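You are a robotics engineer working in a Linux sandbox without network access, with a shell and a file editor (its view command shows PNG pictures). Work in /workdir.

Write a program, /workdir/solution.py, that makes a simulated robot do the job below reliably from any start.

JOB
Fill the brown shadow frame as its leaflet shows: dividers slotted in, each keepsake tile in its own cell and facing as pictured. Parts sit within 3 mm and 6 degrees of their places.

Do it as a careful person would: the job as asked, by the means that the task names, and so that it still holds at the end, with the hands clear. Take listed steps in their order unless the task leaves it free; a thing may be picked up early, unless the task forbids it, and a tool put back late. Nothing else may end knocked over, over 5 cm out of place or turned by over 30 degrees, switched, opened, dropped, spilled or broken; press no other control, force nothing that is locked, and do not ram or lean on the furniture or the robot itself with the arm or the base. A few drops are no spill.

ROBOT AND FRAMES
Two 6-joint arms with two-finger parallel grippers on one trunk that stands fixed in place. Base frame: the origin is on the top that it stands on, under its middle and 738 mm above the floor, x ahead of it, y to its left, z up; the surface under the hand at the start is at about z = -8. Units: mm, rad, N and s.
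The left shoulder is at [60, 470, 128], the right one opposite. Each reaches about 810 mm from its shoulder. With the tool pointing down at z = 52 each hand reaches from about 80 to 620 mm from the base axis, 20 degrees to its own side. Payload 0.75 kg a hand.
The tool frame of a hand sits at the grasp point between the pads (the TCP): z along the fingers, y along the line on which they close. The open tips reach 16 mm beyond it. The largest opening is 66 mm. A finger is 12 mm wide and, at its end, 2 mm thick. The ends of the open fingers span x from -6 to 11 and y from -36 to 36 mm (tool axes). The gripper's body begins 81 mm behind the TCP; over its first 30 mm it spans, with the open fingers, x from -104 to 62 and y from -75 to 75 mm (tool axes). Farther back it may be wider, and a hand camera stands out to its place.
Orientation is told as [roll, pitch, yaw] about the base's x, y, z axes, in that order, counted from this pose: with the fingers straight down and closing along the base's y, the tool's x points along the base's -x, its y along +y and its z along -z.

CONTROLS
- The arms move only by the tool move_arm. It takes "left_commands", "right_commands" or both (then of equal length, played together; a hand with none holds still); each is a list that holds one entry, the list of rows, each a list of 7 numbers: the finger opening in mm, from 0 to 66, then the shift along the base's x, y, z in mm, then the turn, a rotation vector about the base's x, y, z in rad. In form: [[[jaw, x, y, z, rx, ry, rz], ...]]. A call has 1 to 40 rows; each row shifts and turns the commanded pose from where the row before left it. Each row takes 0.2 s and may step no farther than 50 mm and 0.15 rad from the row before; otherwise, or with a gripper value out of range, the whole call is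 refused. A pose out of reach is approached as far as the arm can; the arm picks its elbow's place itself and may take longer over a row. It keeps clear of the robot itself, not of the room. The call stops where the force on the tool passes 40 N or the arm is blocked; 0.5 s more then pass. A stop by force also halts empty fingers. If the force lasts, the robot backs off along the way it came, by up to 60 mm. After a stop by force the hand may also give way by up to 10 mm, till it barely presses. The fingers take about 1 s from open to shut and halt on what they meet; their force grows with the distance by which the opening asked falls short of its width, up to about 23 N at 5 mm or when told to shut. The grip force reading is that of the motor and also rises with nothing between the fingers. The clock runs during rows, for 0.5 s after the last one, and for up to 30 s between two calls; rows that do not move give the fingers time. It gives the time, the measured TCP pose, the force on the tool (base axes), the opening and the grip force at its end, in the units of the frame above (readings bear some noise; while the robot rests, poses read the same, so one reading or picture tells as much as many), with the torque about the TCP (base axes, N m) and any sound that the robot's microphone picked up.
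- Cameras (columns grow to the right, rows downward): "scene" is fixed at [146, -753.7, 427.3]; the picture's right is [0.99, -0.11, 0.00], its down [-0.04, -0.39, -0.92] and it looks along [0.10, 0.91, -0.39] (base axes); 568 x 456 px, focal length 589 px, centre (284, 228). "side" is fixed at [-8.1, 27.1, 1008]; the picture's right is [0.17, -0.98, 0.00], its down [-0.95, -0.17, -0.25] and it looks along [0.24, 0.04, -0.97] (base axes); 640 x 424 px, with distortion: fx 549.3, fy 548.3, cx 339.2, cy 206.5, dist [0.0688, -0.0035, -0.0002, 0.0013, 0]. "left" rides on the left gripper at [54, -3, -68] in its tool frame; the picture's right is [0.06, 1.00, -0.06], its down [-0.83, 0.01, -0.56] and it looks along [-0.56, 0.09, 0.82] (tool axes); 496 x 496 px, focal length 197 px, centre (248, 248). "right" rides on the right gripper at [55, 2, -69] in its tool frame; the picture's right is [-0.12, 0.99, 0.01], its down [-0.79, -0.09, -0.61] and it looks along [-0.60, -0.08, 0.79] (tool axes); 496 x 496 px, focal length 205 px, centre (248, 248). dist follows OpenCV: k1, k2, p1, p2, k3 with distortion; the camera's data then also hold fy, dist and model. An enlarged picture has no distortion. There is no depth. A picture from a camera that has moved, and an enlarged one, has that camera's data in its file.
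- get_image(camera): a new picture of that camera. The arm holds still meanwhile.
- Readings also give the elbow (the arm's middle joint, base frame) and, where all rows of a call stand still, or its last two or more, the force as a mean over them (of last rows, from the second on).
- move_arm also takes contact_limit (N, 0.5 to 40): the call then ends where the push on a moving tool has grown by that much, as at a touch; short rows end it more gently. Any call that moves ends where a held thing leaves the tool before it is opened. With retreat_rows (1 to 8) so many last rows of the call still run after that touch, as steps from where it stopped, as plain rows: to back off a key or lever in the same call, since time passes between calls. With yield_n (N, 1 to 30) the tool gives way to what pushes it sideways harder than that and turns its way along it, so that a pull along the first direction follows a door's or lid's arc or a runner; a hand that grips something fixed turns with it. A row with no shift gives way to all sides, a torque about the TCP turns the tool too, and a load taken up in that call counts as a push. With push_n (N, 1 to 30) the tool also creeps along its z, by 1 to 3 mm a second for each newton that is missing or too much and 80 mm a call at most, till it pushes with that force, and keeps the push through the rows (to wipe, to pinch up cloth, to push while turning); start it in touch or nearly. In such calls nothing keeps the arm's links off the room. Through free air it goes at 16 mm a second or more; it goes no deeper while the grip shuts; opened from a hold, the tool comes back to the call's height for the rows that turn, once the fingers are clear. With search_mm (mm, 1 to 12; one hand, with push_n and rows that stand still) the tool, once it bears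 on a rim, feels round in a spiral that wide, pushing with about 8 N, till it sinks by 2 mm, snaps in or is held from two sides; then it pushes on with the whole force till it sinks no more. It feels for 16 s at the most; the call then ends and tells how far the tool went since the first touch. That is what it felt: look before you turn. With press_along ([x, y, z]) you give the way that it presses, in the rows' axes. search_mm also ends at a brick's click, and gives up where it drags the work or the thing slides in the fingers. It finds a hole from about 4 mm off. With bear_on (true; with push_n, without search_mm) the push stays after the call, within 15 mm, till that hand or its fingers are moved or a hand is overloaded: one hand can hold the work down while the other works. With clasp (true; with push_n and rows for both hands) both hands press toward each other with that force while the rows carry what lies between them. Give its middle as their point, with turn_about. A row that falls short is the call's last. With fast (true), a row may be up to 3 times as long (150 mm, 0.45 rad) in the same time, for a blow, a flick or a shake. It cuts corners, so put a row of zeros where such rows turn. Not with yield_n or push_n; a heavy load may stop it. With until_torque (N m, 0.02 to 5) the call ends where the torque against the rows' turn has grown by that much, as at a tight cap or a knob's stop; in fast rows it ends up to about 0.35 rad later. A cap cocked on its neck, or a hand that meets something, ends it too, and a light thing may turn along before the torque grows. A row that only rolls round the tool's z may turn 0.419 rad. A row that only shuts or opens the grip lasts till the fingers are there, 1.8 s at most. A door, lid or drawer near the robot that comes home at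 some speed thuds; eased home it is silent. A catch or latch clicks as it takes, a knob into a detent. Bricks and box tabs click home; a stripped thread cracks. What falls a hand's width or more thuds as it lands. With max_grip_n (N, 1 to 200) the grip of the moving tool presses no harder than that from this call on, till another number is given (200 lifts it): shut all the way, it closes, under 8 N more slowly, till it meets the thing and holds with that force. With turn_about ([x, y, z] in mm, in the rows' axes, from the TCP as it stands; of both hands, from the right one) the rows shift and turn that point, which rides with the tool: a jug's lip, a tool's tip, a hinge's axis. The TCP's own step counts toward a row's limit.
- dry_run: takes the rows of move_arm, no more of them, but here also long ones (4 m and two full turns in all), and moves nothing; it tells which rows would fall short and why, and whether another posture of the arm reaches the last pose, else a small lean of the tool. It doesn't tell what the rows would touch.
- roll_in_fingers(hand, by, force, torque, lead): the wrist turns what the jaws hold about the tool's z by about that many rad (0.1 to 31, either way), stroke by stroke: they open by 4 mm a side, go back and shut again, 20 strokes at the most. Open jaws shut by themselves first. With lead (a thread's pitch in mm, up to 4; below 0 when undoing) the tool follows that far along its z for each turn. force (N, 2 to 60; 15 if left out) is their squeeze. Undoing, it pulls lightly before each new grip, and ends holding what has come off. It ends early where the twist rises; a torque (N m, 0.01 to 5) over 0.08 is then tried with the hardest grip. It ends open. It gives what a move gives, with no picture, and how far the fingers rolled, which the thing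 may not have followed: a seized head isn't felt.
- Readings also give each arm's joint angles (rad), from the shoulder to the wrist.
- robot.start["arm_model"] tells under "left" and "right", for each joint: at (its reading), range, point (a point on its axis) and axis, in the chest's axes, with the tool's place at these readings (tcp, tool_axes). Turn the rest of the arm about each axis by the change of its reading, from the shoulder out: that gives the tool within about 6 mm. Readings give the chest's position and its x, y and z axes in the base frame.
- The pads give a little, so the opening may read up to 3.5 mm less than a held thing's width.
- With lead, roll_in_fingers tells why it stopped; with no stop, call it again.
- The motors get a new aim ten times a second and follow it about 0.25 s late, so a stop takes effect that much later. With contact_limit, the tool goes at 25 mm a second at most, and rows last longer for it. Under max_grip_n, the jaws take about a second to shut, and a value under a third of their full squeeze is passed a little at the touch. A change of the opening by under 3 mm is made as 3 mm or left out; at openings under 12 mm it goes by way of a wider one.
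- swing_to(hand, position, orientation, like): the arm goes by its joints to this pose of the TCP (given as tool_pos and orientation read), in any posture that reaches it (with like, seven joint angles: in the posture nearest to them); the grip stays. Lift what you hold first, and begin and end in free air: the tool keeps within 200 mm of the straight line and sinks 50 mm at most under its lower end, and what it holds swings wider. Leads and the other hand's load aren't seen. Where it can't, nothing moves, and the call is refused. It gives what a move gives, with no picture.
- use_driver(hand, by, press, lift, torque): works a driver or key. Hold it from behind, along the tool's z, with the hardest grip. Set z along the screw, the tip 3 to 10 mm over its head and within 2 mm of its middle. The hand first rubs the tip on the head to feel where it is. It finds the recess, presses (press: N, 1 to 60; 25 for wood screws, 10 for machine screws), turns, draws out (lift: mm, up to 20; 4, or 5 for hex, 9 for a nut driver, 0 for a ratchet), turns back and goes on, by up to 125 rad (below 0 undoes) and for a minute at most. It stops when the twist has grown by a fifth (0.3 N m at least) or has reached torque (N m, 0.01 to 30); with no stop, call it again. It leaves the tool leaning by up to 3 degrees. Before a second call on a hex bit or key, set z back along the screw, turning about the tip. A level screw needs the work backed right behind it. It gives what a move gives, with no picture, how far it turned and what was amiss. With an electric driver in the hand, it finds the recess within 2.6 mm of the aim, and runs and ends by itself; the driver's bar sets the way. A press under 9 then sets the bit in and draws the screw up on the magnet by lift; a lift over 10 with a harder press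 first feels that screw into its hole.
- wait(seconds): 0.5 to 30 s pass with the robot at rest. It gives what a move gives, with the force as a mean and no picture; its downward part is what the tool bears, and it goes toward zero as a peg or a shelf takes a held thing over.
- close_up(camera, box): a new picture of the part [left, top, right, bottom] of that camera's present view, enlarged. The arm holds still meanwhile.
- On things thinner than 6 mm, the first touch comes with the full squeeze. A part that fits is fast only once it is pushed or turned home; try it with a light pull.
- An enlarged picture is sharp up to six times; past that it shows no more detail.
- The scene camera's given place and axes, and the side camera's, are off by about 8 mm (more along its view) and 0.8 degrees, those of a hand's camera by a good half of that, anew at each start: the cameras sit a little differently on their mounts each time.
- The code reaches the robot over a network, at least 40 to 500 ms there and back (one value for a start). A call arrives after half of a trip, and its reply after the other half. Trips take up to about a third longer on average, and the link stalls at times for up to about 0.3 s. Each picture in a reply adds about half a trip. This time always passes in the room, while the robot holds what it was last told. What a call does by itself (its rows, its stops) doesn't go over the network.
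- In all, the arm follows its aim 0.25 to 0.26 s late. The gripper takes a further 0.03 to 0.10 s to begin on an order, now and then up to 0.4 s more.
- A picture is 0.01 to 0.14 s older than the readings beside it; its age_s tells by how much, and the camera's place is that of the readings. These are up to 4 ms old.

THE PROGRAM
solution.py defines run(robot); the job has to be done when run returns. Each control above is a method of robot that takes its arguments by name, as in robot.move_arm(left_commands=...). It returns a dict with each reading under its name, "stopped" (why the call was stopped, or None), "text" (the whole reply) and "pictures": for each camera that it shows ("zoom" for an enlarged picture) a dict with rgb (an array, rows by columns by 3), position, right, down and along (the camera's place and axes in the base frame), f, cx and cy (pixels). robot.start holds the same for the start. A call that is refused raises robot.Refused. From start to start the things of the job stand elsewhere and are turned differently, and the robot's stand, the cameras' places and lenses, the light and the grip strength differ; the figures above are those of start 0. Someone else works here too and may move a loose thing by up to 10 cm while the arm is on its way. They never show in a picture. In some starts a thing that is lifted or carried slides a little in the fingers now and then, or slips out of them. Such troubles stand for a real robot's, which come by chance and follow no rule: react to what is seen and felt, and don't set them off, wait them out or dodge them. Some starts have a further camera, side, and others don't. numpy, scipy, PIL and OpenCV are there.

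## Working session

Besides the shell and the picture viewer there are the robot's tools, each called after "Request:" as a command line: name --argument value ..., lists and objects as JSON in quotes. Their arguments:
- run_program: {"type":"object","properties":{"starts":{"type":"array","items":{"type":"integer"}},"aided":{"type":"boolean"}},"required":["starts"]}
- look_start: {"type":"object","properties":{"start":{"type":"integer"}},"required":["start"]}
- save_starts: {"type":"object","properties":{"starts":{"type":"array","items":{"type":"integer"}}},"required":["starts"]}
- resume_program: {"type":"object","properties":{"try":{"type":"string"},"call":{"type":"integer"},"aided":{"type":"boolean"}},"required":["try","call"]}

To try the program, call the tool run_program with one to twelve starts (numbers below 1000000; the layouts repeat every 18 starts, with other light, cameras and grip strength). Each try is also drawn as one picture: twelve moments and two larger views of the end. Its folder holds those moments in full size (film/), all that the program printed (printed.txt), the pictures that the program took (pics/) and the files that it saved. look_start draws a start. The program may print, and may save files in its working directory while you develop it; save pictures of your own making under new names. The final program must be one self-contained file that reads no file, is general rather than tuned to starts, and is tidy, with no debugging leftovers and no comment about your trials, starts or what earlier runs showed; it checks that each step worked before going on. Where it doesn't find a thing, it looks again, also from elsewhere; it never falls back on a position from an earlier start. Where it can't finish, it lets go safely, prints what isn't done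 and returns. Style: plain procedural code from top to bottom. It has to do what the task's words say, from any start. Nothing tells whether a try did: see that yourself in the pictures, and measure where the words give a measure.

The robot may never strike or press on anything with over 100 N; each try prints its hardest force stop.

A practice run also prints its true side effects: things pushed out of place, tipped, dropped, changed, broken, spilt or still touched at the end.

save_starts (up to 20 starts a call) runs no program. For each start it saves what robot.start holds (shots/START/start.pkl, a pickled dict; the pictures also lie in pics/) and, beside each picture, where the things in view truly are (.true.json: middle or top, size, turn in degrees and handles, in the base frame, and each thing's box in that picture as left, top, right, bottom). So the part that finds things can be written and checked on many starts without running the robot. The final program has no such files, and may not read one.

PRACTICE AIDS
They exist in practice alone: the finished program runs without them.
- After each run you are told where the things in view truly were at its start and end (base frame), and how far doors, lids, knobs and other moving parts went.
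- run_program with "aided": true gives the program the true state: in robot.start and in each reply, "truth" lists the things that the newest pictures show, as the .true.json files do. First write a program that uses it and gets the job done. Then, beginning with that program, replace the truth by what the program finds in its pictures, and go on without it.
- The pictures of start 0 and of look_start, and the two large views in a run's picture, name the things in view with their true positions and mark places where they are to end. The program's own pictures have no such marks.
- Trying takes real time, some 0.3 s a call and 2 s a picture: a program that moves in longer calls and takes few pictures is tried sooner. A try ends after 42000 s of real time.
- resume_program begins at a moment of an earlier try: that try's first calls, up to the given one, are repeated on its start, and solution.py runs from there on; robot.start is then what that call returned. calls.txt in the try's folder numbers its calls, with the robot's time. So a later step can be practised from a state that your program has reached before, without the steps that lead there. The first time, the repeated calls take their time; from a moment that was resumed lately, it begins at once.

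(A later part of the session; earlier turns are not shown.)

View /workdir/v/sideA.png

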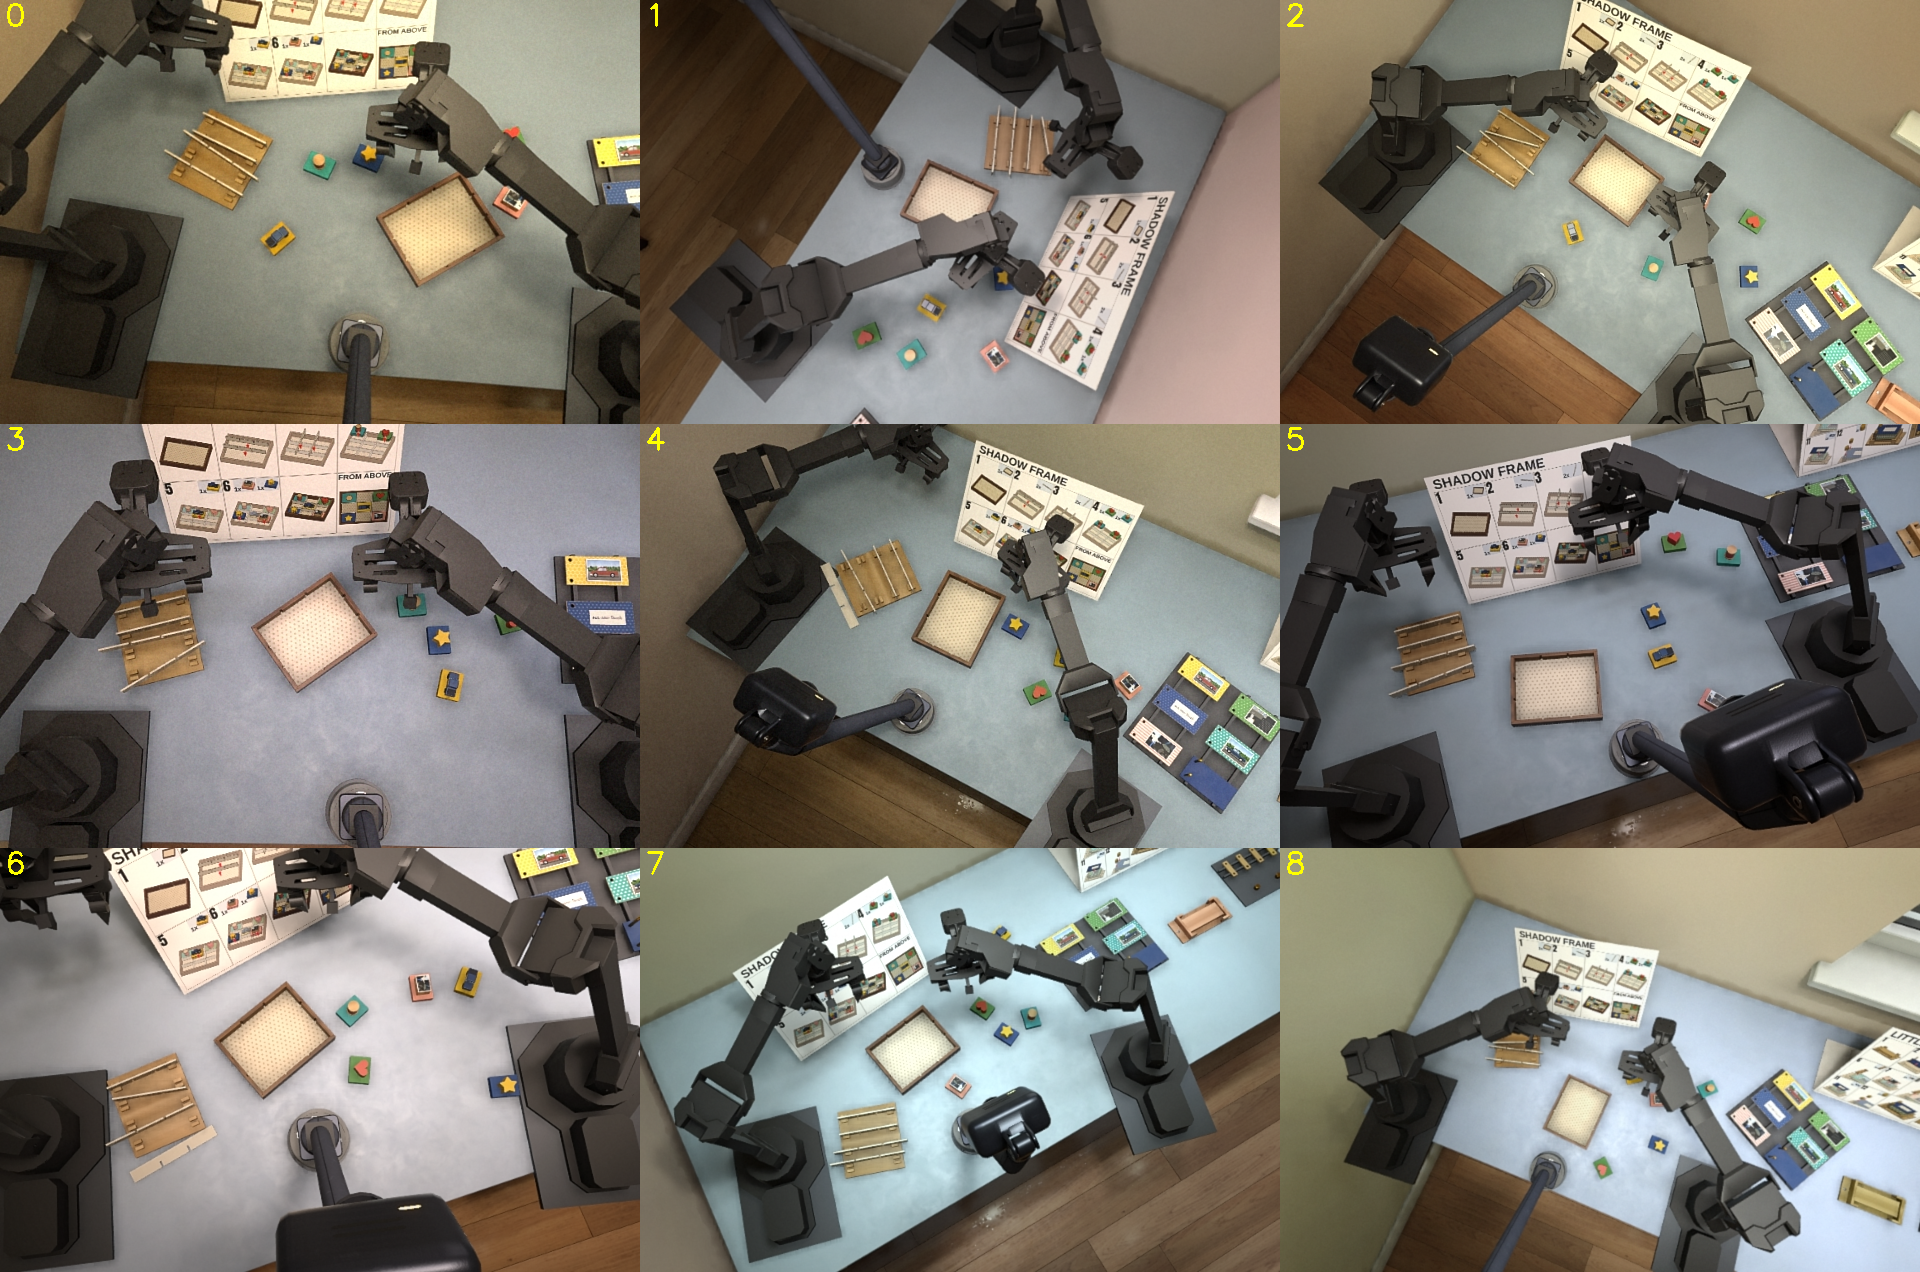

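View /workdir/v/sideB.png

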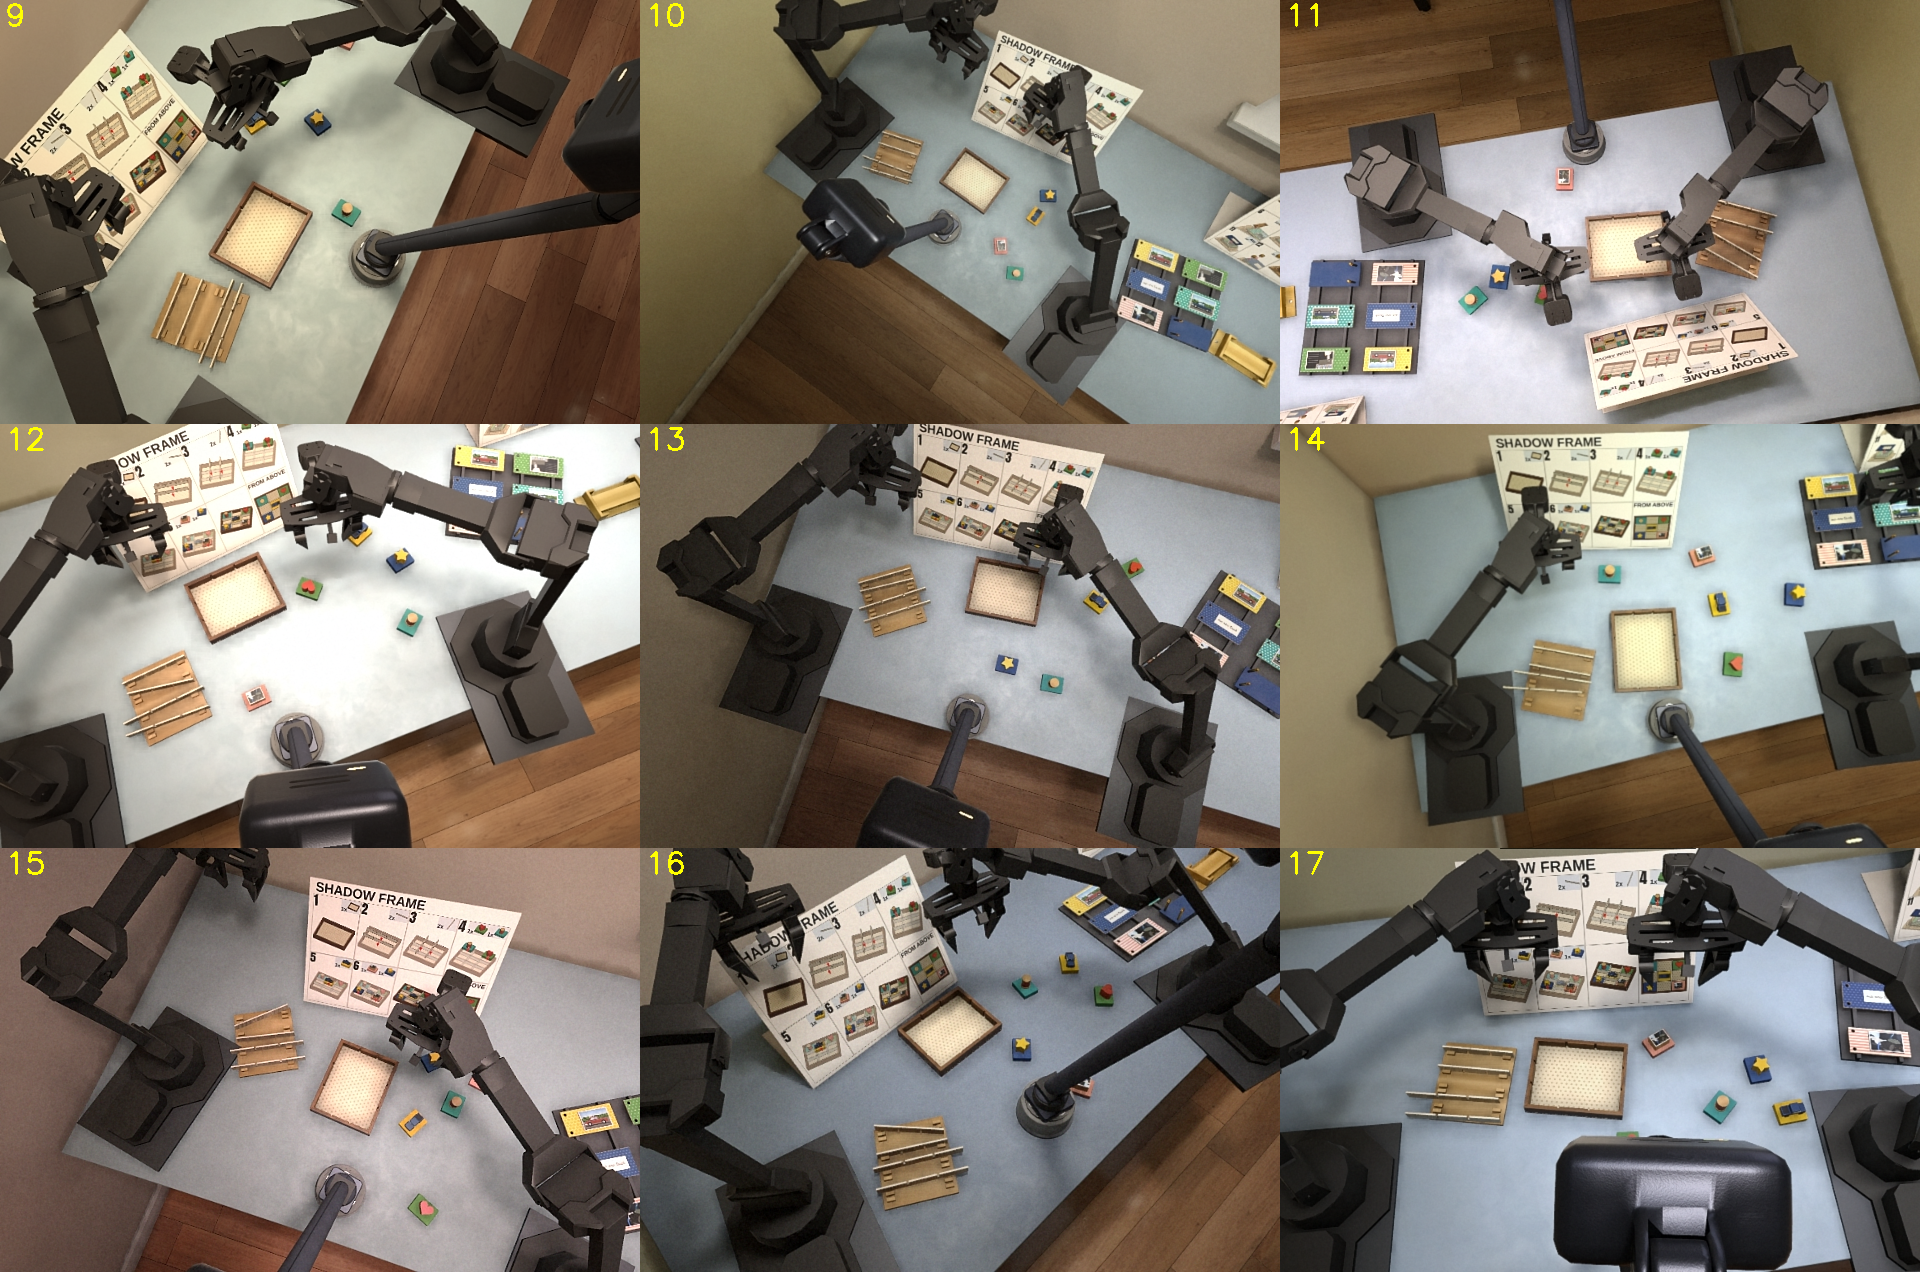

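View /workdir/v/sceneA.png

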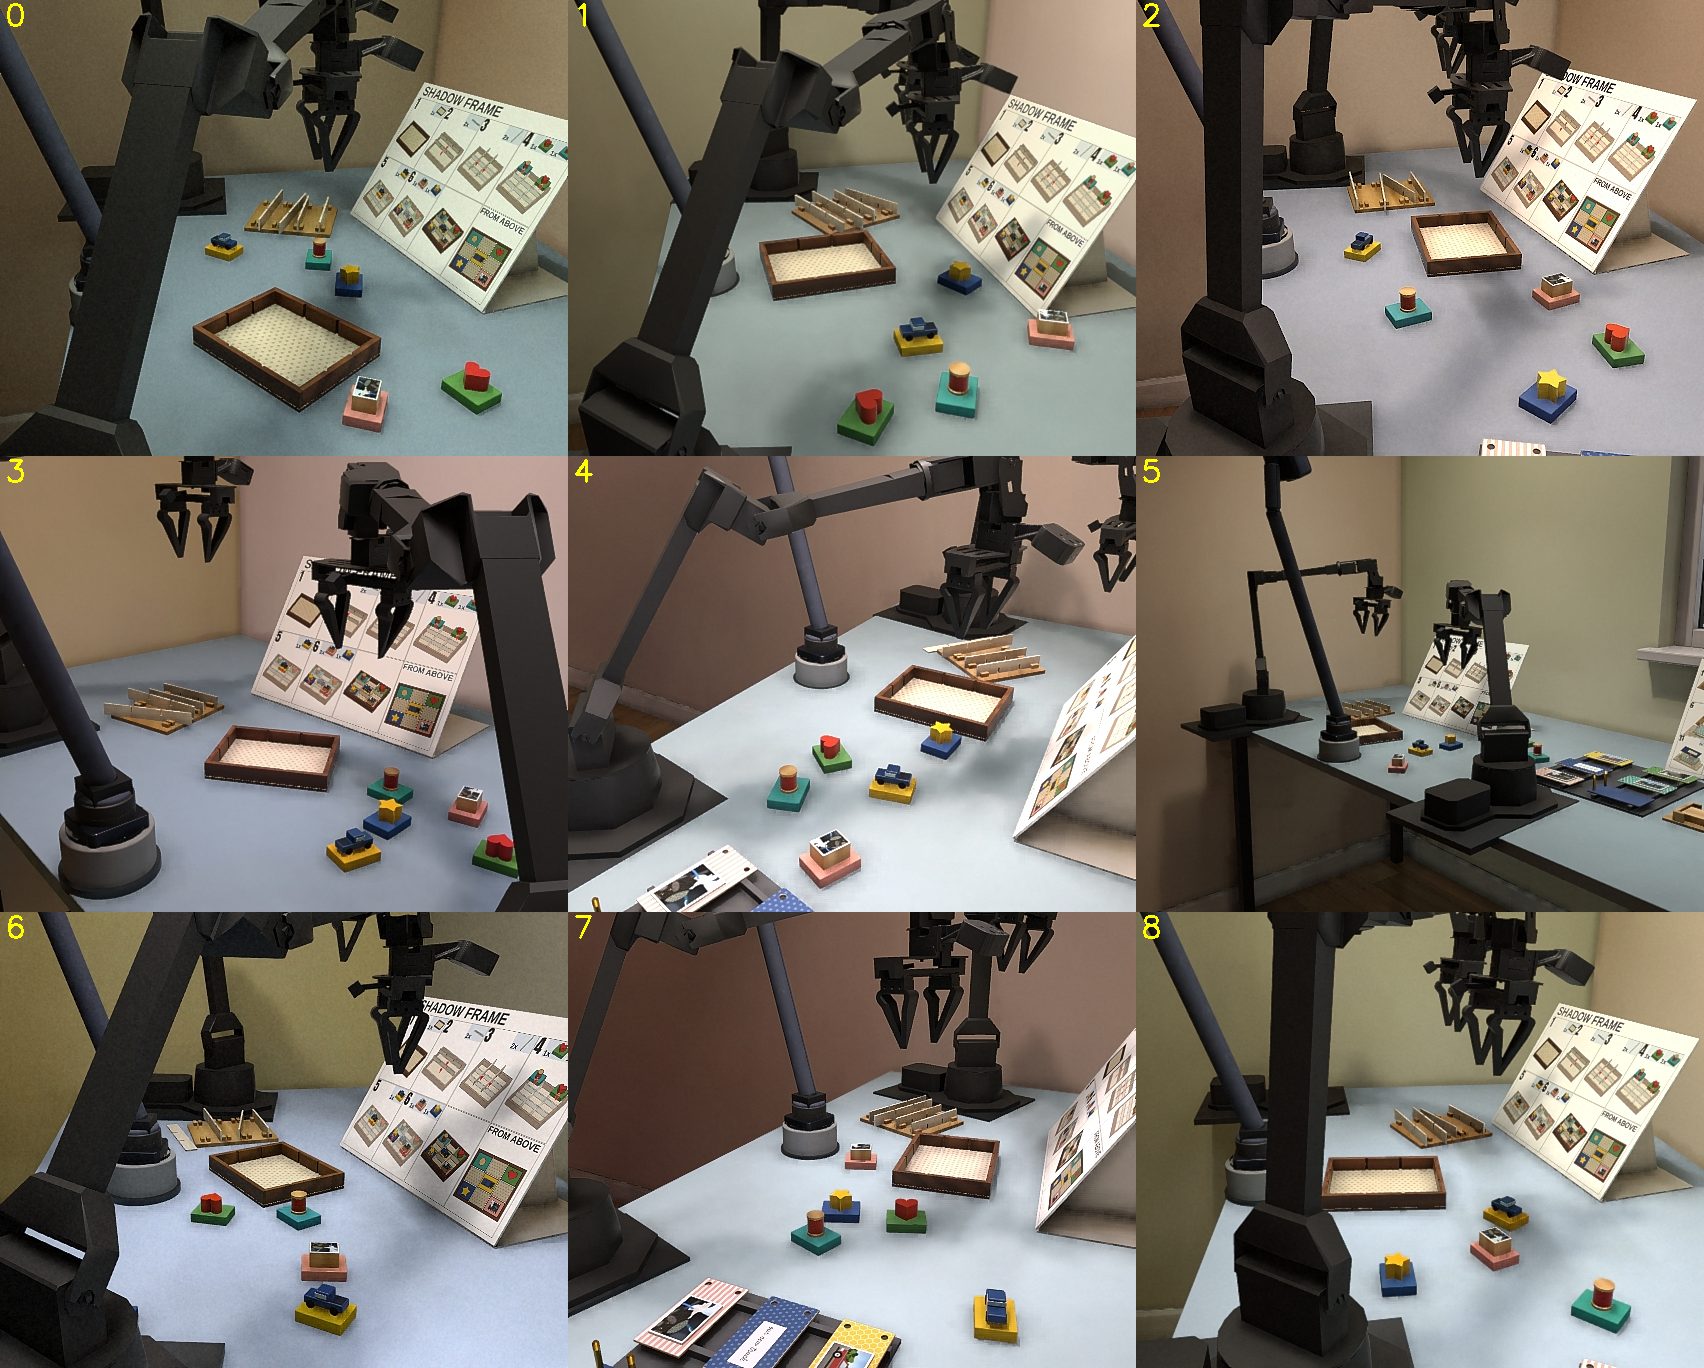

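```bash
cd /workdir; cat > tr.py <<'E'
import json,glob,pickle
def truth(s):
    T={}
    for f in glob.glob(f'shots/{s}/pics/*.true.json'):
        for t in json.load(open(f))['things']:
            T[(t['name'],tuple(t['centre']))]=t
    return sorted(T.values(),key=lambda t:t['name'])
if __name__=='__main__':
  for s in range(18):
    d=pickle.load(open(f'shots/{s}/start.pkl','rb'))
    print('==',s,d['left_tool_pos'],d['right_tool_pos'])
    print('; '.join(f"{t['name'].replace(' tile','').replace(' divider','')} {[int(x) for x in t['centre']]} {int(t['yaw'])}"+(f" sz{[int(x) for x in t['size']]}" if t['name'] in('shadow frame','star tile','frame leaflet') else '')+(f" tilt{t['tilt']}" if t['tilt'] else '') for t in truth(s)))
E
python3 tr.py
```

```text
== 0 [357.1, 324.9, 260.7] [285.1, -31.8, 228.4]
divider stand [295, 320, 0] -107; frame leaflet [553, 166, 120] -75 sz[403, 185, 255]; heart [429, -220, 9] -64; long [255, 340, 11] -110; long [295, 317, 11] -114; photo block [304, -237, 9] 66; shadow frame [232, -112, 6] 130 sz[184, 148, 27]; short [314, 314, 11] 73; short [353, 302, 11] 73; star [345, 40, 9] 77 sz[53, 41, 34]; thread spool [314, 130, 13] 77; toy truck [160, 180, 10] 142
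== 1 [353.9, 221.4, 211.9] [346.7, -56.0, 210.2]
divider stand [231, 278, 8] -57; frame leaflet [547, 76, 123] -77 sz[394, 181, 249]; heart [247, -330, 17] -117; long [177, 243, 19] -57; long [213, 266, 19] -57; photo block [504, -176, 17] -15; shadow frame [194, 36, 14] 14 sz[199, 160, 29]; short [250, 290, 20] 123; short [286, 313, 20] 136; star [411, -23, 17] -47 sz[57, 44, 37]; thread spool [354, -294, 21] 73; toy truck [322, -186, 18] 9
== 2 [323.9, 141.4, 281.3] [316.0, -156.2, 206.5]
divider stand [218, 281, 2] -83; frame leaflet [554, 118, 123] -76 sz[409, 187, 258]; heart [470, -302, 11] 97; long [143, 287, 13] -85; long [203, 270, 13] -89; photo block [434, -169, 11] -161; pink album page [287, -511, 14] -104; shadow frame [329, 18, 7] -87 sz[187, 150, 27]; short [238, 283, 13] 115; short [278, 288, 13] 97; star [359, -381, 11] 41 sz[53, 41, 35]; thread spool [221, -190, 15] 18; title cover [375, -534, 13] -104; toy truck [160, 17, 12] -121
== 3 [312.3, 278.8, 289.4] [346.9, -50.3, 201.0]
divider stand [298, 355, -1] -75; frame leaflet [580, 140, 120] -86 sz[408, 187, 258]; heart [333, -279, 8] 106; long [244, 339, 10] -57; long [290, 372, 10] -76; photo block [398, -198, 8] -162; shadow frame [309, 76, 4] -54 sz[176, 141, 26]; short [316, 360, 10] 105; short [353, 370, 10] 105; star [297, -147, 8] 3 sz[50, 39, 33]; thread spool [361, -100, 11] -84; title cover [339, -432, 10] -91; toy truck [216, -164, 9] 166; yellow album page [425, -433, 11] -91
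== 4 [419.8, 293.3, 213.2] [344.1, -67.4, 211.7]
divider stand [213, 278, 8] -118; frame leaflet [534, 16, 123] -78 sz[391, 179, 247]; heart [211, -207, 18] 151; long [121, 327, 1] -116 tilt90; long [173, 304, 20] -114; photo block [351, -367, 18] 76; shadow frame [246, 50, 14] 10 sz[196, 158, 29]; short [232, 268, 20] 62; short [269, 248, 20] 62; star [313, -71, 18] -83 sz[56, 43, 36]; thread spool [226, -309, 22] 119; toy truck [323, -209, 19] 23
== 5 [343.2, 297.4, 267.4] [343.8, -68.5, 207.4]
divider stand [332, 328, 5] -92; frame leaflet [494, 29, 122] -94 sz[397, 182, 251]; heart [412, -250, 14] -101; long [267, 342, 16] -86; long [313, 328, 16] -92; photo block [36, -180, 14] -141; shadow frame [170, 111, 10] -105 sz[180, 145, 26]; short [352, 327, 16] 88; short [391, 325, 16] 88; star [257, -138, 14] -178 sz[51, 40, 33]; thread spool [336, -352, 17] -114; toy truck [163, -121, 15] -90
== 6 [302.5, 289.7, 318.4] [346.1, -55.2, 201.5]
divider stand [95, 279, -1] -73; frame leaflet [461, 68, 119] -66 sz[406, 186, 256]; heart [116, -88, 7] 169; long [6, 254, -7] -66 tilt90; long [59, 286, 9] -70; photo block [257, -220, 7] -180; shadow frame [188, 58, 4] 124 sz[171, 138, 25]; short [113, 284, 9] 93; short [149, 295, 9] 107; star [58, -337, 7] -91 sz[49, 38, 32]; thread spool [227, -89, 10] -53; toy truck [258, -308, 8] -27
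== 7 [279.3, 218.2, 326.5] [280.3, -60.8, 251.1]
divider stand [48, 248, 3] -95; frame leaflet [459, 221, 126] -68 sz[415, 190, 262]; heart [311, -111, 13] 39; long [2, 263, 15] -95; long [28, 250, 15] -95; photo block [122, 6, 13] 39; pink album page [281, -427, 13] -72; shadow frame [245, 93, 9] -65 sz[190, 153, 28]; short [69, 246, 15] 85; short [110, 243, 15] 85; star [225, -152, 13] -140 sz[54, 42, 35]; thread spool [252, -227, 16] 179; title cover [362, -401, 12] -72; toy truck [505, -214, 14] 122; yellow album page [443, -375, 13] -72
== 8 [337.0, 105.5, 236.4] [310.4, -166.7, 236.1]
divider stand [338, 226, 2] -73; frame leaflet [570, 74, 116] -82 sz[388, 178, 245]; heart [57, -152, 11] 45; long [274, 214, 13] -79; long [314, 220, 13] -79; photo block [304, -255, 11] 109; pink album page [316, -533, 14] -124; shadow frame [191, -27, 8] 173 sz[184, 148, 27]; short [334, 229, 13] 109; short [396, 243, 13] 107; star [174, -291, 11] -94 sz[52, 40, 34]; thread spool [384, -390, 15] -48; toy truck [350, -161, 12] 120
== 9 [311.3, 281.1, 339.8] [285.6, -20.1, 229.3]
divider stand [226, 274, 6] -76; frame leaflet [520, 153, 124] -90 sz[396, 182, 250]; heart [388, -245, 14] -5; long [172, 261, 16] -76; long [192, 265, 16] -77; photo block [318, -397, 14] 6; shadow frame [217, 81, 11] -86 sz[171, 138, 25]; short [244, 279, 16] 104; short [280, 288, 16] 104; star [256, -189, 14] 161 sz[49, 38, 32]; thread spool [100, -49, 18] 0; toy truck [369, -119, 15] 70
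== 10 [289.7, 204.7, 301.3] [349.7, -37.5, 204.2]
divider stand [73, 267, 2] -67; frame leaflet [468, 1, 121] -75 sz[400, 183, 253]; heart [306, -373, 10] -101; long [8, 243, 12] -66; long [30, 266, 12] -70; photo block [72, -167, 10] -136; shadow frame [174, 26, 7] -85 sz[173, 139, 25]; short [91, 274, 12] 113; short [125, 289, 12] 113; star [290, -179, 10] -50 sz[49, 38, 32]; thread spool [37, -251, 14] 124; toy truck [214, -189, 11] 4
== 11 [329.6, 125.3, 203.3] [330.9, -118.7, 203.5]
divider stand [311, 312, 0] -117; frame leaflet [544, 112, 116] -87 sz[395, 181, 249]; heart [355, -160, 9] 152; long [239, 337, 11] -117; long [277, 318, 11] -117; photo block [83, -66, 9] 169; pink album page [237, -504, 11] -101; shadow frame [281, 55, 5] 84 sz[196, 157, 29]; short [329, 302, 11] -133; short [367, 283, 11] -131; star [293, -263, 9] 162 sz[56, 43, 36]; thread spool [335, -334, 13] -58; toy truck [212, -218, 10] -86
== 12 [375.9, 180.6, 203.8] [317.9, -151.9, 204.4]
divider stand [164, 233, 0] -80; frame leaflet [535, 55, 118] -78 sz[396, 182, 250]; heart [309, -116, 9] 53; long [111, 236, 11] -86; long [144, 237, 11] -80; photo block [107, 57, 9] -82; pink album page [352, -524, 12] -115; shadow frame [334, 45, 6] -80 sz[179, 144, 26]; short [183, 237, 11] -94; short [221, 243, 11] 100; star [317, -333, 9] 106 sz[51, 39, 33]; thread spool [171, -303, 13] 135; toy truck [408, -264, 10] 118
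== 13 [353.0, 283.5, 277.1] [345.8, -59.9, 208.9]
divider stand [220, 274, 7] -55; frame leaflet [519, 87, 128] -84 sz[408, 187, 258]; heart [486, -289, 16] 136; long [192, 247, 18] -54; long [220, 269, 18] -54; photo block [282, -379, 16] -94; shadow frame [328, 3, 13] -84 sz[184, 148, 27]; short [248, 295, 18] -58; short [269, 308, 18] 125; star [149, -55, 16] 94 sz[52, 40, 34]; thread spool [137, -175, 20] 97; toy truck [373, -226, 17] 67
== 14 [343.9, 237.8, 212.3] [393.9, -468.9, 204.7]
back cover [342, -643, 33] -93; frame leaflet [545, 116, 128] -96 sz[411, 188, 259]; heart [111, -173, 17] 166; long [109, 289, 19] -101; long [136, 262, 19] -106; page rest [436, -572, 7] -93; photo block [394, -148, 17] -80; pink album page [349, -491, 17] -93; shadow frame [173, 32, 13] -5 sz[199, 160, 29]; short [151, 244, 19] 72; short [192, 230, 19] 72; star [263, -355, 17] -13 sz[57, 44, 37]; thread spool [378, 92, 21] 80; title cover [440, -496, 16] -93; toy truck [264, -168, 18] -178; yellow album page [530, -500, 17] -93
== 15 [380.0, 434.0, 289.8] [286.3, -12.7, 202.6]
divider stand [208, 323, 0] -52; frame leaflet [498, 127, 124] -73 sz[419, 192, 265]; heart [53, -170, 9] -102; long [163, 283, 11] -52; long [195, 307, 11] -52; photo block [375, -163, 9] 0; shadow frame [214, 82, 5] -174 sz[182, 146, 27]; short [215, 324, 11] 126; short [254, 360, 11] 144; star [361, -49, 9] 144 sz[52, 40, 34]; thread spool [289, -132, 12] 3; toy truck [205, -72, 10] -20
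== 16 [345.5, 327.3, 264.1] [286.0, 3.1, 203.9]
divider stand [38, 260, 3] -107; frame leaflet [407, 196, 120] -75 sz[396, 182, 250]; heart [165, -274, 11] 147; long [-5, 265, 13] -106; long [31, 254, 13] -106; photo block [9, -90, 11] 40; shadow frame [254, 66, 8] -78 sz[172, 139, 25]; short [56, 254, 13] 73; short [92, 243, 13] 56; star [138, -39, 11] 148 sz[49, 38, 32]; thread spool [274, -138, 14] 2; toy truck [280, -265, 12] -28
== 17 [327.2, 129.9, 205.2] [265.8, -110.0, 263.6]
divider stand [234, 237, 2] -100; frame leaflet [462, 18, 122] -91 sz[403, 185, 254]; heart [91, -30, 11] 178; long [165, 269, 13] -99; long [203, 270, 13] -99; photo block [284, -106, 11] -63; shadow frame [225, 49, 8] -99 sz[174, 140, 25]; short [252, 234, 13] 80; short [289, 227, 13] 80; star [217, -279, 11] 6 sz[49, 38, 32]; thread spool [150, -199, 14] 136; toy truck [131, -320, 12] 97
```

Request:
save_starts --starts '[18,19,20,21,22,23,24,25,26,27,28,29,30,31,32,33,34,35,40,42]'

```text
shots/18: start.pkl, pics/000_scene.true.json, pics/000_right.true.json, pics/000_left.true.json, pics/000_side.true.json
shots/19: start.pkl, pics/000_scene.true.json, pics/000_right.true.json, pics/000_left.true.json, pics/000_side.true.json
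shots/20: start.pkl, pics/000_scene.true.json, pics/000_right.true.json, pics/000_left.true.json, pics/000_side.true.json
shots/21: start.pkl, pics/000_scene.true.json, pics/000_right.true.json, pics/000_left.true.json, pics/000_side.true.json
shots/22: start.pkl, pics/000_scene.true.json, pics/000_right.true.json, pics/000_left.true.json, pics/000_side.true.json
shots/23: start.pkl, pics/000_scene.true.json, pics/000_right.true.json, pics/000_left.true.json, pics/000_side.true.json
shots/24: start.pkl, pics/000_scene.true.json, pics/000_right.true.json, pics/000_left.true.json, pics/000_side.true.json
shots/25: start.pkl, pics/000_scene.true.json, pics/000_right.true.json, pics/000_left.true.json, pics/000_side.true.json
shots/26: start.pkl, pics/000_scene.true.json, pics/000_right.true.json, pics/000_left.true.json, pics/000_side.true.json
shots/27: start.pkl, pics/000_scene.true.json, pics/000_right.true.json, pics/000_left.true.json, pics/000_side.true.json
shots/28: start.pkl, pics/000_scene.true.json, pics/000_right.true.json, pics/000_left.true.json, pics/000_side.true.json
shots/29: start.pkl, pics/000_scene.true.json, pics/000_right.true.json, pics/000_left.true.json, pics/000_side.true.json
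shots/30: start.pkl, pics/000_scene.true.json, pics/000_right.true.json, pics/000_left.true.json, pics/000_side.true.json
shots/31: start.pkl, pics/000_scene.true.json, pics/000_right.true.json, pics/000_left.true.json, pics/000_side.true.json
shots/32: start.pkl, pics/000_scene.true.json, pics/000_right.true.json, pics/000_left.true.json, pics/000_side.true.json
shots/33: start.pkl, pics/000_scene.true.json, pics/000_right.true.json, pics/000_left.true.json, pics/000_side.true.json
shots/34: start.pkl, pics/000_scene.true.json, pics/000_right.true.json, pics/000_left.true.json, pics/000_side.true.json
shots/35: start.pkl, pics/000_scene.true.json, pics/000_right.true.json, pics/000_left.true.json, pics/000_side.true.json
shots/40: start.pkl, pics/000_scene.true.json, pics/000_right.true.json, pics/000_left.true.json, pics/000_side.true.json
shots/42: start.pkl, pics/000_scene.true.json, pics/000_right.true.json, pics/000_left.true.json, pics/000_side.true.json
```

```bash
cd /workdir; cat > solution.py <<'E'
import numpy as np, cv2, pickle
def run(robot):
    s=robot.start
    for t in s['truth']: print(t)
    def box(p,c,r):
        d=np.array(c)-p['position']; z=d@p['along']
        u=p['cx']+p['f']*(d@p['right'])/z; v=p['cy']+p['f']*(d@p['down'])/z
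        k=r*p['f']/z
        h,w=p['rgb'].shape[:2]
        return [int(max(0,u-k)),int(max(0,v-k)),int(min(w,u+k)),int(min(h,v+k))]
    r=robot.move_arm(right_commands=[[[66,0,-30,10,0,0,0]]*10],left_commands=[[[66,0,10,5,0,0,0]]*10])
    print(r['text']); print(r.keys(), r['pictures'].keys())
    for t in s['truth']:
        if t['name'] in('shadow frame','divider stand','frame leaflet') :
            for cam in ['scene','side']:
                r=robot.close_up(camera=cam,box=box(s['pictures'][cam],t['centre'],max(t['size'])*0.6))
                print(r['text'],{k:(v.shape if k=='rgb' else v) for k,v in r['pictures']['zoom'].items()})
    r=robot.close_up(camera='side',box=[365,25,440,100])
    r=robot.close_up(camera='scene',box=[435,215,525,305])
    r=robot.get_image(camera='right'); print(r['text']); print(r.keys())
E
```

```text
(no output)
```

Request:
run_program --starts '[0]' --aided true

```text
start 0: the program ran to its end; ended at 4 s after 10 calls; force stops 0; side effects: none; picture: runs/003_start0/film.png
truly, at the start (base frame, mm): shadow frame middle [232.0, -112.0, 6.0], turned 130.0 degrees; long divider middle [255.0, 340.0, 11.0], turned -110.0 degrees; short divider middle [314.0, 314.0, 11.0], turned 73.0 degrees; long divider middle [295.0, 317.0, 11.0], turned -114.0 degrees; short divider middle [353.0, 302.0, 11.0], turned 73.0 degrees; toy truck tile middle [160.0, 180.0, 10.0], turned 142.0 degrees; thread spool tile middle [314.0, 130.0, 13.0], turned 77.0 degrees; heart tile middle [429.0, -220.0, 9.0], turned -64.0 degrees; star tile middle [345.0, 40.0, 9.0], turned 77.0 degrees; photo block tile middle [304.0, -237.0, 9.0], turned 66.0 degrees; divider stand middle [295.0, 320.0, 0.0], turned -107.0 degrees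; frame leaflet middle [553.0, 166.0, 120.0], turned -75.0 degrees
truly, at the end (base frame, mm): shadow frame middle [232.0, -112.0, 6.0], turned 130.0 degrees; long divider middle [255.0, 340.0, 11.0], turned -110.0 degrees; short divider middle [314.0, 314.0, 11.0], turned 73.0 degrees; long divider middle [295.0, 317.0, 11.0], turned -114.0 degrees; short divider middle [353.0, 302.0, 11.0], turned 73.0 degrees; toy truck tile middle [160.0, 180.0, 10.0], turned 142.0 degrees; thread spool tile middle [314.0, 130.0, 13.0], turned 77.0 degrees; heart tile middle [429.0, -220.0, 9.0], turned -64.0 degrees; star tile middle [345.0, 40.0, 9.0], turned 77.0 degrees; photo block tile middle [304.0, -237.0, 9.0], turned 66.0 degrees; divider stand middle [295.0, 320.0, 0.0], turned -107.0 degrees; title cover middle [355.0, -459.0, 10.0], turned -75.0 degrees; pink album page middle [269.0, -482.0, 11.0], turned -75.0 degrees; yellow album page middle [441.0, -435.0, 11.0], turned -75.0 degrees; page rest middle [373.0, -526.0, 0.0], turned -75.0 degrees; frame leaflet middle [553.0, 166.0, 120.0], turned -75.0 degrees
l's z of: [2.443, -3.491]
chest position: [0.0, 0.1, 128.0]
chest axes: [[1.0, 0.0, 0.0], [0.0, 1.0, 0.0], [0.0, 0.0, 1.0]]
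dict_keys(['stopped', 'text', 'time', 'left_tool_pos', 'left_orientation', 'left_force', 'left_torque', 'left_opening', 'left_gripper_force', 'left_joint angles', 'left_elbow', 'right_tool_pos', 'right_orientation', 'right_force', 'right_torque', 'right_opening', 'right_gripper_force', 'right_joint angles', 'right_elbow', "left joints allow a turn about the tool's z of", "right joints allow a turn about the tool's z of", 'chest position', 'chest axes', 'truth', 'pictures']) dict_keys([])
2.67 times; it has an f, cx and cy of its own {'position': array([ 146. , -753.7,  427.3]), 'right': array([ 0.9935, -0.1137,  0.    ]), 'down': array([-0.0444, -0.3882, -0.9205]), 'along': array([ 0.1047,  0.9145, -0.3908]), 'f': 1569.6, 'cx': 258.7, 'cy': -48.0, 'age_s': 0.023, 'rgb': (456, 568, 3)}
3.58 times; it has an f, cx and cy of its own {'position': array([  -8.1,   27.1, 1008. ]), 'right': array([ 0.1744, -0.9847,  0.    ]), 'down': array([-0.9539, -0.169 , -0.2482]), 'along': array([ 0.2444,  0.0433, -0.9687]), 'f': 1966.6, 'cx': -19.2, 'cy': 130.6, 'age_s': 0.051, 'rgb': (422, 640, 3)}
4.70 times; it has an f, cx and cy of its own {'position': array([ 146. , -753.7,  427.3]), 'right': array([ 0.9935, -0.1137,  0.    ]), 'down': array([-0.0444, -0.3882, -0.9205]), 'along': array([ 0.1047,  0.9145, -0.3908]), 'f': 2767.1, 'cx': 225.2, 'cy': 300.9, 'age_s': 0.02, 'rgb': (456, 568, 3)}
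4.27 times; it has an f, cx and cy of its own {'position': array([  -8.1,   27.1, 1008. ]), 'right': array([ 0.1744, -0.9847,  0.    ]), 'down': array([-0.9539, -0.169 , -0.2482]), 'along': array([ 0.2444,  0.0433, -0.9687]), 'f': 2346.2, 'cx': 839.5, 'cy': 407.3, 'age_s': 0.048, 'rgb': (422, 640, 3)}
1.61 times; it has an f, cx and cy of its own {'position': array([ 146. , -753.7,  427.3]), 'right': array([ 0.9935, -0.1137,  0.    ]), 'down': array([-0.0444, -0.3882, -0.9205]), 'along': array([ 0.1047,  0.9145, -0.3908]), 'f': 948.4, 'cx': 110.4, 'cy': 315.8, 'age_s': 0.041, 'rgb': (456, 568, 3)}
2.43 times; it has an f, cx and cy of its own {'position': array([  -8.1,   27.1, 1008. ]), 'right': array([ 0.1744, -0.9847,  0.    ]), 'down': array([-0.9539, -0.169 , -0.2482]), 'along': array([ 0.2444,  0.0433, -0.9687]), 'f': 1333.0, 'cx': 372.2, 'cy': 524.3, 'age_s': 0.045, 'rgb': (422, 640, 3)}
taken
dict_keys(['stopped', 'text', 'taken', 'truth', 'pictures'])
```

```bash
cd /workdir; cat runs/003_start0/printed.txt | cut -c1-260 | sed -n 1,40p; ls -R runs/003_start0; cat runs/003_start0/calls.txt | cut -c1-200; python3 - <<'E'
from tr import *
for s in list(range(18,36))+[40,42]:
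    a=truth(s);b=truth(s%18)
    d=pickle.load(open(f'shots/{s}/start.pkl','rb'))
    f=lambda T:[(t['centre'],t['yaw'],t['size']) for t in T if t['name'] in ('shadow frame',)]
    print(s,list(d['pictures']),f(a),f(b),[t['centre'] for t in a if t['tilt']>5], d['pictures']['right']['f'],d['pictures']['left']['f'],d['pictures']['scene']['position'])
E
```

```text
{'name': 'shadow frame', 'centre': [232.0, -112.0, 6.0], 'size': [184.0, 148.0, 27.0], 'yaw': 130.0, 'tilt': 0, 'foot_top_z': [-8.0, 19.0]}
{'name': 'long divider', 'centre': [255.0, 340.0, 11.0], 'size': [173.0, 3.0, 22.0], 'yaw': -110.0, 'tilt': 0, 'foot_top_z': [0.0, 22.0]}
{'name': 'short divider', 'centre': [314.0, 314.0, 11.0], 'size': [137.0, 3.0, 22.0], 'yaw': 73.0, 'tilt': 0, 'foot_top_z': [0.0, 22.0]}
{'name': 'long divider', 'centre': [295.0, 317.0, 11.0], 'size': [173.0, 3.0, 22.0], 'yaw': -114.0, 'tilt': 0, 'foot_top_z': [0.0, 22.0]}
{'name': 'short divider', 'centre': [353.0, 302.0, 11.0], 'size': [137.0, 3.0, 22.0], 'yaw': 73.0, 'tilt': 0, 'foot_top_z': [0.0, 22.0]}
{'name': 'toy truck tile', 'centre': [160.0, 180.0, 10.0], 'size': [53.0, 41.0, 36.0], 'yaw': 142.0, 'tilt': 0, 'foot_top_z': [-8.0, 28.0]}
{'name': 'thread spool tile', 'centre': [314.0, 130.0, 13.0], 'size': [53.0, 41.0, 41.0], 'yaw': 77.0, 'tilt': 0, 'foot_top_z': [-8.0, 33.0]}
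{'name': 'heart tile', 'centre': [429.0, -220.0, 9.0], 'size': [53.0, 41.0, 34.0], 'yaw': -64.0, 'tilt': 0, 'foot_top_z': [-8.0, 26.0]}
{'name': 'star tile', 'centre': [345.0, 40.0, 9.0], 'size': [53.0, 41.0, 34.0], 'yaw': 77.0, 'tilt': 0, 'foot_top_z': [-8.0, 26.0]}
{'name': 'photo block tile', 'centre': [304.0, -237.0, 9.0], 'size': [53.0, 41.0, 34.0], 'yaw': 66.0, 'tilt': 0, 'foot_top_z': [-8.0, 26.0]}
{'name': 'divider stand', 'centre': [295.0, 320.0, 0.0], 'size': [140.0, 160.0, 16.0], 'yaw': -107.0, 'tilt': 0, 'foot_top_z': [-8.0, 8.0]}
{'name': 'frame leaflet', 'centre': [553.0, 166.0, 120.0], 'size': [403.0, 185.0, 255.0], 'yaw': -75.0, 'tilt': 0, 'foot_top_z': [-8.0, 247.0]}
time: 2.6
left_tool_pos: [357.2, 423.0, 305.8]
left_orientation: [0.003, 0.038, 0.002]
left_force: [-0.2, -0.1, -1.0]
left_torque: [0.0, -0.03, -0.01]
left_opening: 66.1
left_gripper_force: 0.0
left_joint angles: [0.155, -0.14, 0.0, 1.468, 0.002, 1.852, 0.155]
left_elbow: [77.2, 467.0, 433.1]
right_tool_pos: [288.1, -330.7, 334.0]
right_orientation: [-0.004, 0.012, 0.009]
right_force: [0.8, 1.2, 1.2]
right_torque: [-0.02, -0.05, -0.02]
right_opening: 66.1
right_gripper_force: 0.0
right_joint angles: [0.546, -0.237, 0.0, 1.468, 0.003, 1.925, 0.538]
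right_elbow: [49.0, -477.1, 434.1]
left joints allow a turn about the tool's z of: [3.142, -2.793]
right joints allow a turn about the tool's z of: [2.443, -3.491]
chest position: [0.0, 0.1, 128.0]
chest axes: [[1.0, 0.0, 0.0], [0.0, 1.0, 0.0], [0.0, 0.0, 1.0]]
dict_keys(['stopped', 'text', 'time', 'left_tool_pos', 'left_orientation', 'left_force', 'left_torque', 'left_opening', 'left_gripper_force', 'left_joint angles', 'left_elbow', 'right_tool_pos', 'right_orientation', 'right_force', 'right_torque', 'right_openin
2.67 times; it has an f, cx and cy of its own {'position': array([ 146. , -753.7,  427.3]), 'right': array([ 0.9935, -0.1137,  0.    ]), 'down': array([-0.0444, -0.3882, -0.9205]), 'along': array([ 0.1047,  0.9145, -0.3908]), 'f': 1569.6, 'cx': 258.7, 'cy': -4
3.58 times; it has an f, cx and cy of its own {'position': array([  -8.1,   27.1, 1008. ]), 'right': array([ 0.1744, -0.9847,  0.    ]), 'down': array([-0.9539, -0.169 , -0.2482]), 'along': array([ 0.2444,  0.0433, -0.9687]), 'f': 1966.6, 'cx': -19.2, 'cy': 13
4.70 times; it has an f, cx and cy of its own {'position': array([ 146. , -753.7,  427.3]), 'right': array([ 0.9935, -0.1137,  0.    ]), 'down': array([-0.0444, -0.3882, -0.9205]), 'along': array([ 0.1047,  0.9145, -0.3908]), 'f': 2767.1, 'cx': 225.2, 'cy': 30
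4.27 times; it has an f, cx and cy of its own {'position': array([  -8.1,   27.1, 1008. ]), 'right': array([ 0.1744, -0.9847,  0.    ]), 'down': array([-0.9539, -0.169 , -0.2482]), 'along': array([ 0.2444,  0.0433, -0.9687]), 'f': 2346.2, 'cx': 839.5, 'cy': 40
1.61 times; it has an f, cx and cy of its own {'position': array([ 146. , -753.7,  427.3]), 'right': array([ 0.9935, -0.1137,  0.    ]), 'down': array([-0.0444, -0.3882, -0.9205]), 'along': array([ 0.1047,  0.9145, -0.3908]), 'f': 948.4, 'cx': 110.4, 'cy': 315
2.43 times; it has an f, cx and cy of its own {'position': array([  -8.1,   27.1, 1008. ]), 'right': array([ 0.1744, -0.9847,  0.    ]), 'down': array([-0.9539, -0.169 , -0.2482]), 'along': array([ 0.2444,  0.0433, -0.9687]), 'f': 1333.0, 'cx': 372.2, 'cy': 52
runs/003_start0:
calls.txt
film
film.png
pics
printed.txt
solution.py

runs/003_start0/film:
00_0s.png
01_0s.png
02_0s.png
03_0s.png
04_0s.png
05_0s.png
06_4s.png
07_4s.png
08_4s.png
09_4s.png
10_4s.png
11_4s.png

runs/003_start0/pics:
000_left.json
000_left.png
000_right.json
000_right.png
000_scene.json
000_scene.png
000_side.json
000_side.png
002_zoom.json
002_zoom.png
003_zoom.json
003_zoom.png
004_zoom.json
004_zoom.png
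005_zoom.json
005_zoom.png
006_zoom.json
006_zoom.png
007_zoom.json
007_zoom.png
008_zoom.json
008_zoom.png
009_zoom.json
009_zoom.png
010_right.json
010_right.png
1 2.6 s move_arm
2 2.7 s close_up
3 2.8 s close_up
4 2.9 s close_up
5 3.0 s close_up
6 3.1 s close_up
7 3.2 s close_up
8 3.3 s close_up
9 3.5 s close_up
10 3.6 s get_image
18 ['scene', 'right', 'left', 'side'] [([232.0, -112.0, 6.0], 130.0, [184.0, 148.0, 27.0])] [([232.0, -112.0, 6.0], 130.0, [184.0, 148.0, 27.0])] [] 219.1 211.1 [ 767.1 -900.2  667.4]
19 ['scene', 'right', 'left', 'side'] [([194.0, 36.0, 14.0], 14.0, [199.0, 160.0, 29.0])] [([194.0, 36.0, 14.0], 14.0, [199.0, 160.0, 29.0])] [] 209.3 235.6 [  58.4 -799.8  404.4]
20 ['scene', 'right', 'left', 'side'] [([329.0, 18.0, 7.0], -87.0, [187.0, 150.0, 27.0])] [([329.0, 18.0, 7.0], -87.0, [187.0, 150.0, 27.0])] [] 211.3 226.5 [-463.1  415.8  540.3]
21 ['scene', 'right', 'left', 'side'] [([309.0, 76.0, 4.0], -54.0, [176.0, 141.0, 26.0])] [([309.0, 76.0, 4.0], -54.0, [176.0, 141.0, 26.0])] [] 242.8 231.7 [ 112.5 -754.4  343. ]
22 ['scene', 'right', 'left', 'side'] [([246.0, 50.0, 14.0], 10.0, [196.0, 158.0, 29.0])] [([246.0, 50.0, 14.0], 10.0, [196.0, 158.0, 29.0])] [[121.0, 327.0, 1.0]] 242.8 213.3 [ 235.4 -883.9  375.4]
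23 ['scene', 'right', 'left', 'side'] [([170.0, 111.0, 10.0], -105.0, [180.0, 145.0, 26.0])] [([170.0, 111.0, 10.0], -105.0, [180.0, 145.0, 26.0])] [] 196.9 200.9 [ 342.8 -854.6  355.1]
24 ['scene', 'right', 'left', 'side'] [([188.0, 58.0, 4.0], 124.0, [171.0, 138.0, 25.0])] [([188.0, 58.0, 4.0], 124.0, [171.0, 138.0, 25.0])] [[6.0, 254.0, -7.0]] 222.0 218.6 [ 719.  -629.8  402.9]
25 ['scene', 'right', 'left', 'side'] [([245.0, 93.0, 9.0], -65.0, [190.0, 153.0, 28.0])] [([245.0, 93.0, 9.0], -65.0, [190.0, 153.0, 28.0])] [] 194.1 210.8 [   80.2 -1192.7   516.4]
26 ['scene', 'right', 'left', 'side'] [([191.0, -27.0, 8.0], 173.0, [184.0, 148.0, 27.0])] [([191.0, -27.0, 8.0], 173.0, [184.0, 148.0, 27.0])] [] 199.1 221.0 [ 151.7 -861.2  530.6]
27 ['scene', 'right', 'left', 'side'] [([217.0, 81.0, 11.0], -86.0, [171.0, 138.0, 25.0])] [([217.0, 81.0, 11.0], -86.0, [171.0, 138.0, 25.0])] [] 194.7 216.4 [ 434.7 -852.5  457.9]
28 ['scene', 'right', 'left', 'side'] [([174.0, 26.0, 7.0], -85.0, [173.0, 139.0, 25.0])] [([174.0, 26.0, 7.0], -85.0, [173.0, 139.0, 25.0])] [] 219.2 206.8 [ 608.5 -758.9  336.5]
29 ['scene', 'right', 'left', 'side'] [([281.0, 55.0, 5.0], 84.0, [196.0, 157.0, 29.0])] [([281.0, 55.0, 5.0], 84.0, [196.0, 157.0, 29.0])] [] 206.9 227.9 [-297.8 -599.8  469.1]
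30 ['scene', 'right', 'left', 'side'] [([334.0, 45.0, 6.0], -80.0, [179.0, 144.0, 26.0])] [([334.0, 45.0, 6.0], -80.0, [179.0, 144.0, 26.0])] [] 233.5 227.6 [ 221.  -879.6  342.7]
31 ['scene', 'right', 'left', 'side'] [([328.0, 3.0, 13.0], -84.0, [184.0, 148.0, 27.0])] [([328.0, 3.0, 13.0], -84.0, [184.0, 148.0, 27.0])] [] 195.0 212.8 [ -592.9 -1395.    675.9]
32 ['scene', 'right', 'left', 'side'] [([173.0, 32.0, 13.0], -5.0, [199.0, 160.0, 29.0])] [([173.0, 32.0, 13.0], -5.0, [199.0, 160.0, 29.0])] [] 195.2 201.9 [ 471.2 -906.8  365.3]
33 ['scene', 'right', 'left', 'side'] [([214.0, 82.0, 5.0], -174.0, [182.0, 146.0, 27.0])] [([214.0, 82.0, 5.0], -174.0, [182.0, 146.0, 27.0])] [] 197.7 239.4 [-525.9  365.3  518.9]
34 ['scene', 'right', 'left', 'side'] [([254.0, 66.0, 8.0], -78.0, [172.0, 139.0, 25.0])] [([254.0, 66.0, 8.0], -78.0, [172.0, 139.0, 25.0])] [] 225.9 227.5 [ 720.4 -560.1  314.4]
35 ['scene', 'right', 'left', 'side'] [([225.0, 49.0, 8.0], -99.0, [174.0, 140.0, 25.0])] [([225.0, 49.0, 8.0], -99.0, [174.0, 140.0, 25.0])] [] 233.6 201.0 [ 600.9 -638.3  413.9]
40 ['scene', 'right', 'left', 'side'] [([246.0, 50.0, 14.0], 10.0, [196.0, 158.0, 29.0])] [([246.0, 50.0, 14.0], 10.0, [196.0, 158.0, 29.0])] [[121.0, 327.0, 1.0]] 242.8 206.3 [ 228.9 -869.3  437.1]
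42 ['scene', 'right', 'left', 'side'] [([188.0, 58.0, 4.0], 124.0, [171.0, 138.0, 25.0])] [([188.0, 58.0, 4.0], 124.0, [171.0, 138.0, 25.0])] [[6.0, 254.0, -7.0]] 236.4 242.2 [ 630.6 -679.6  384. ]
```

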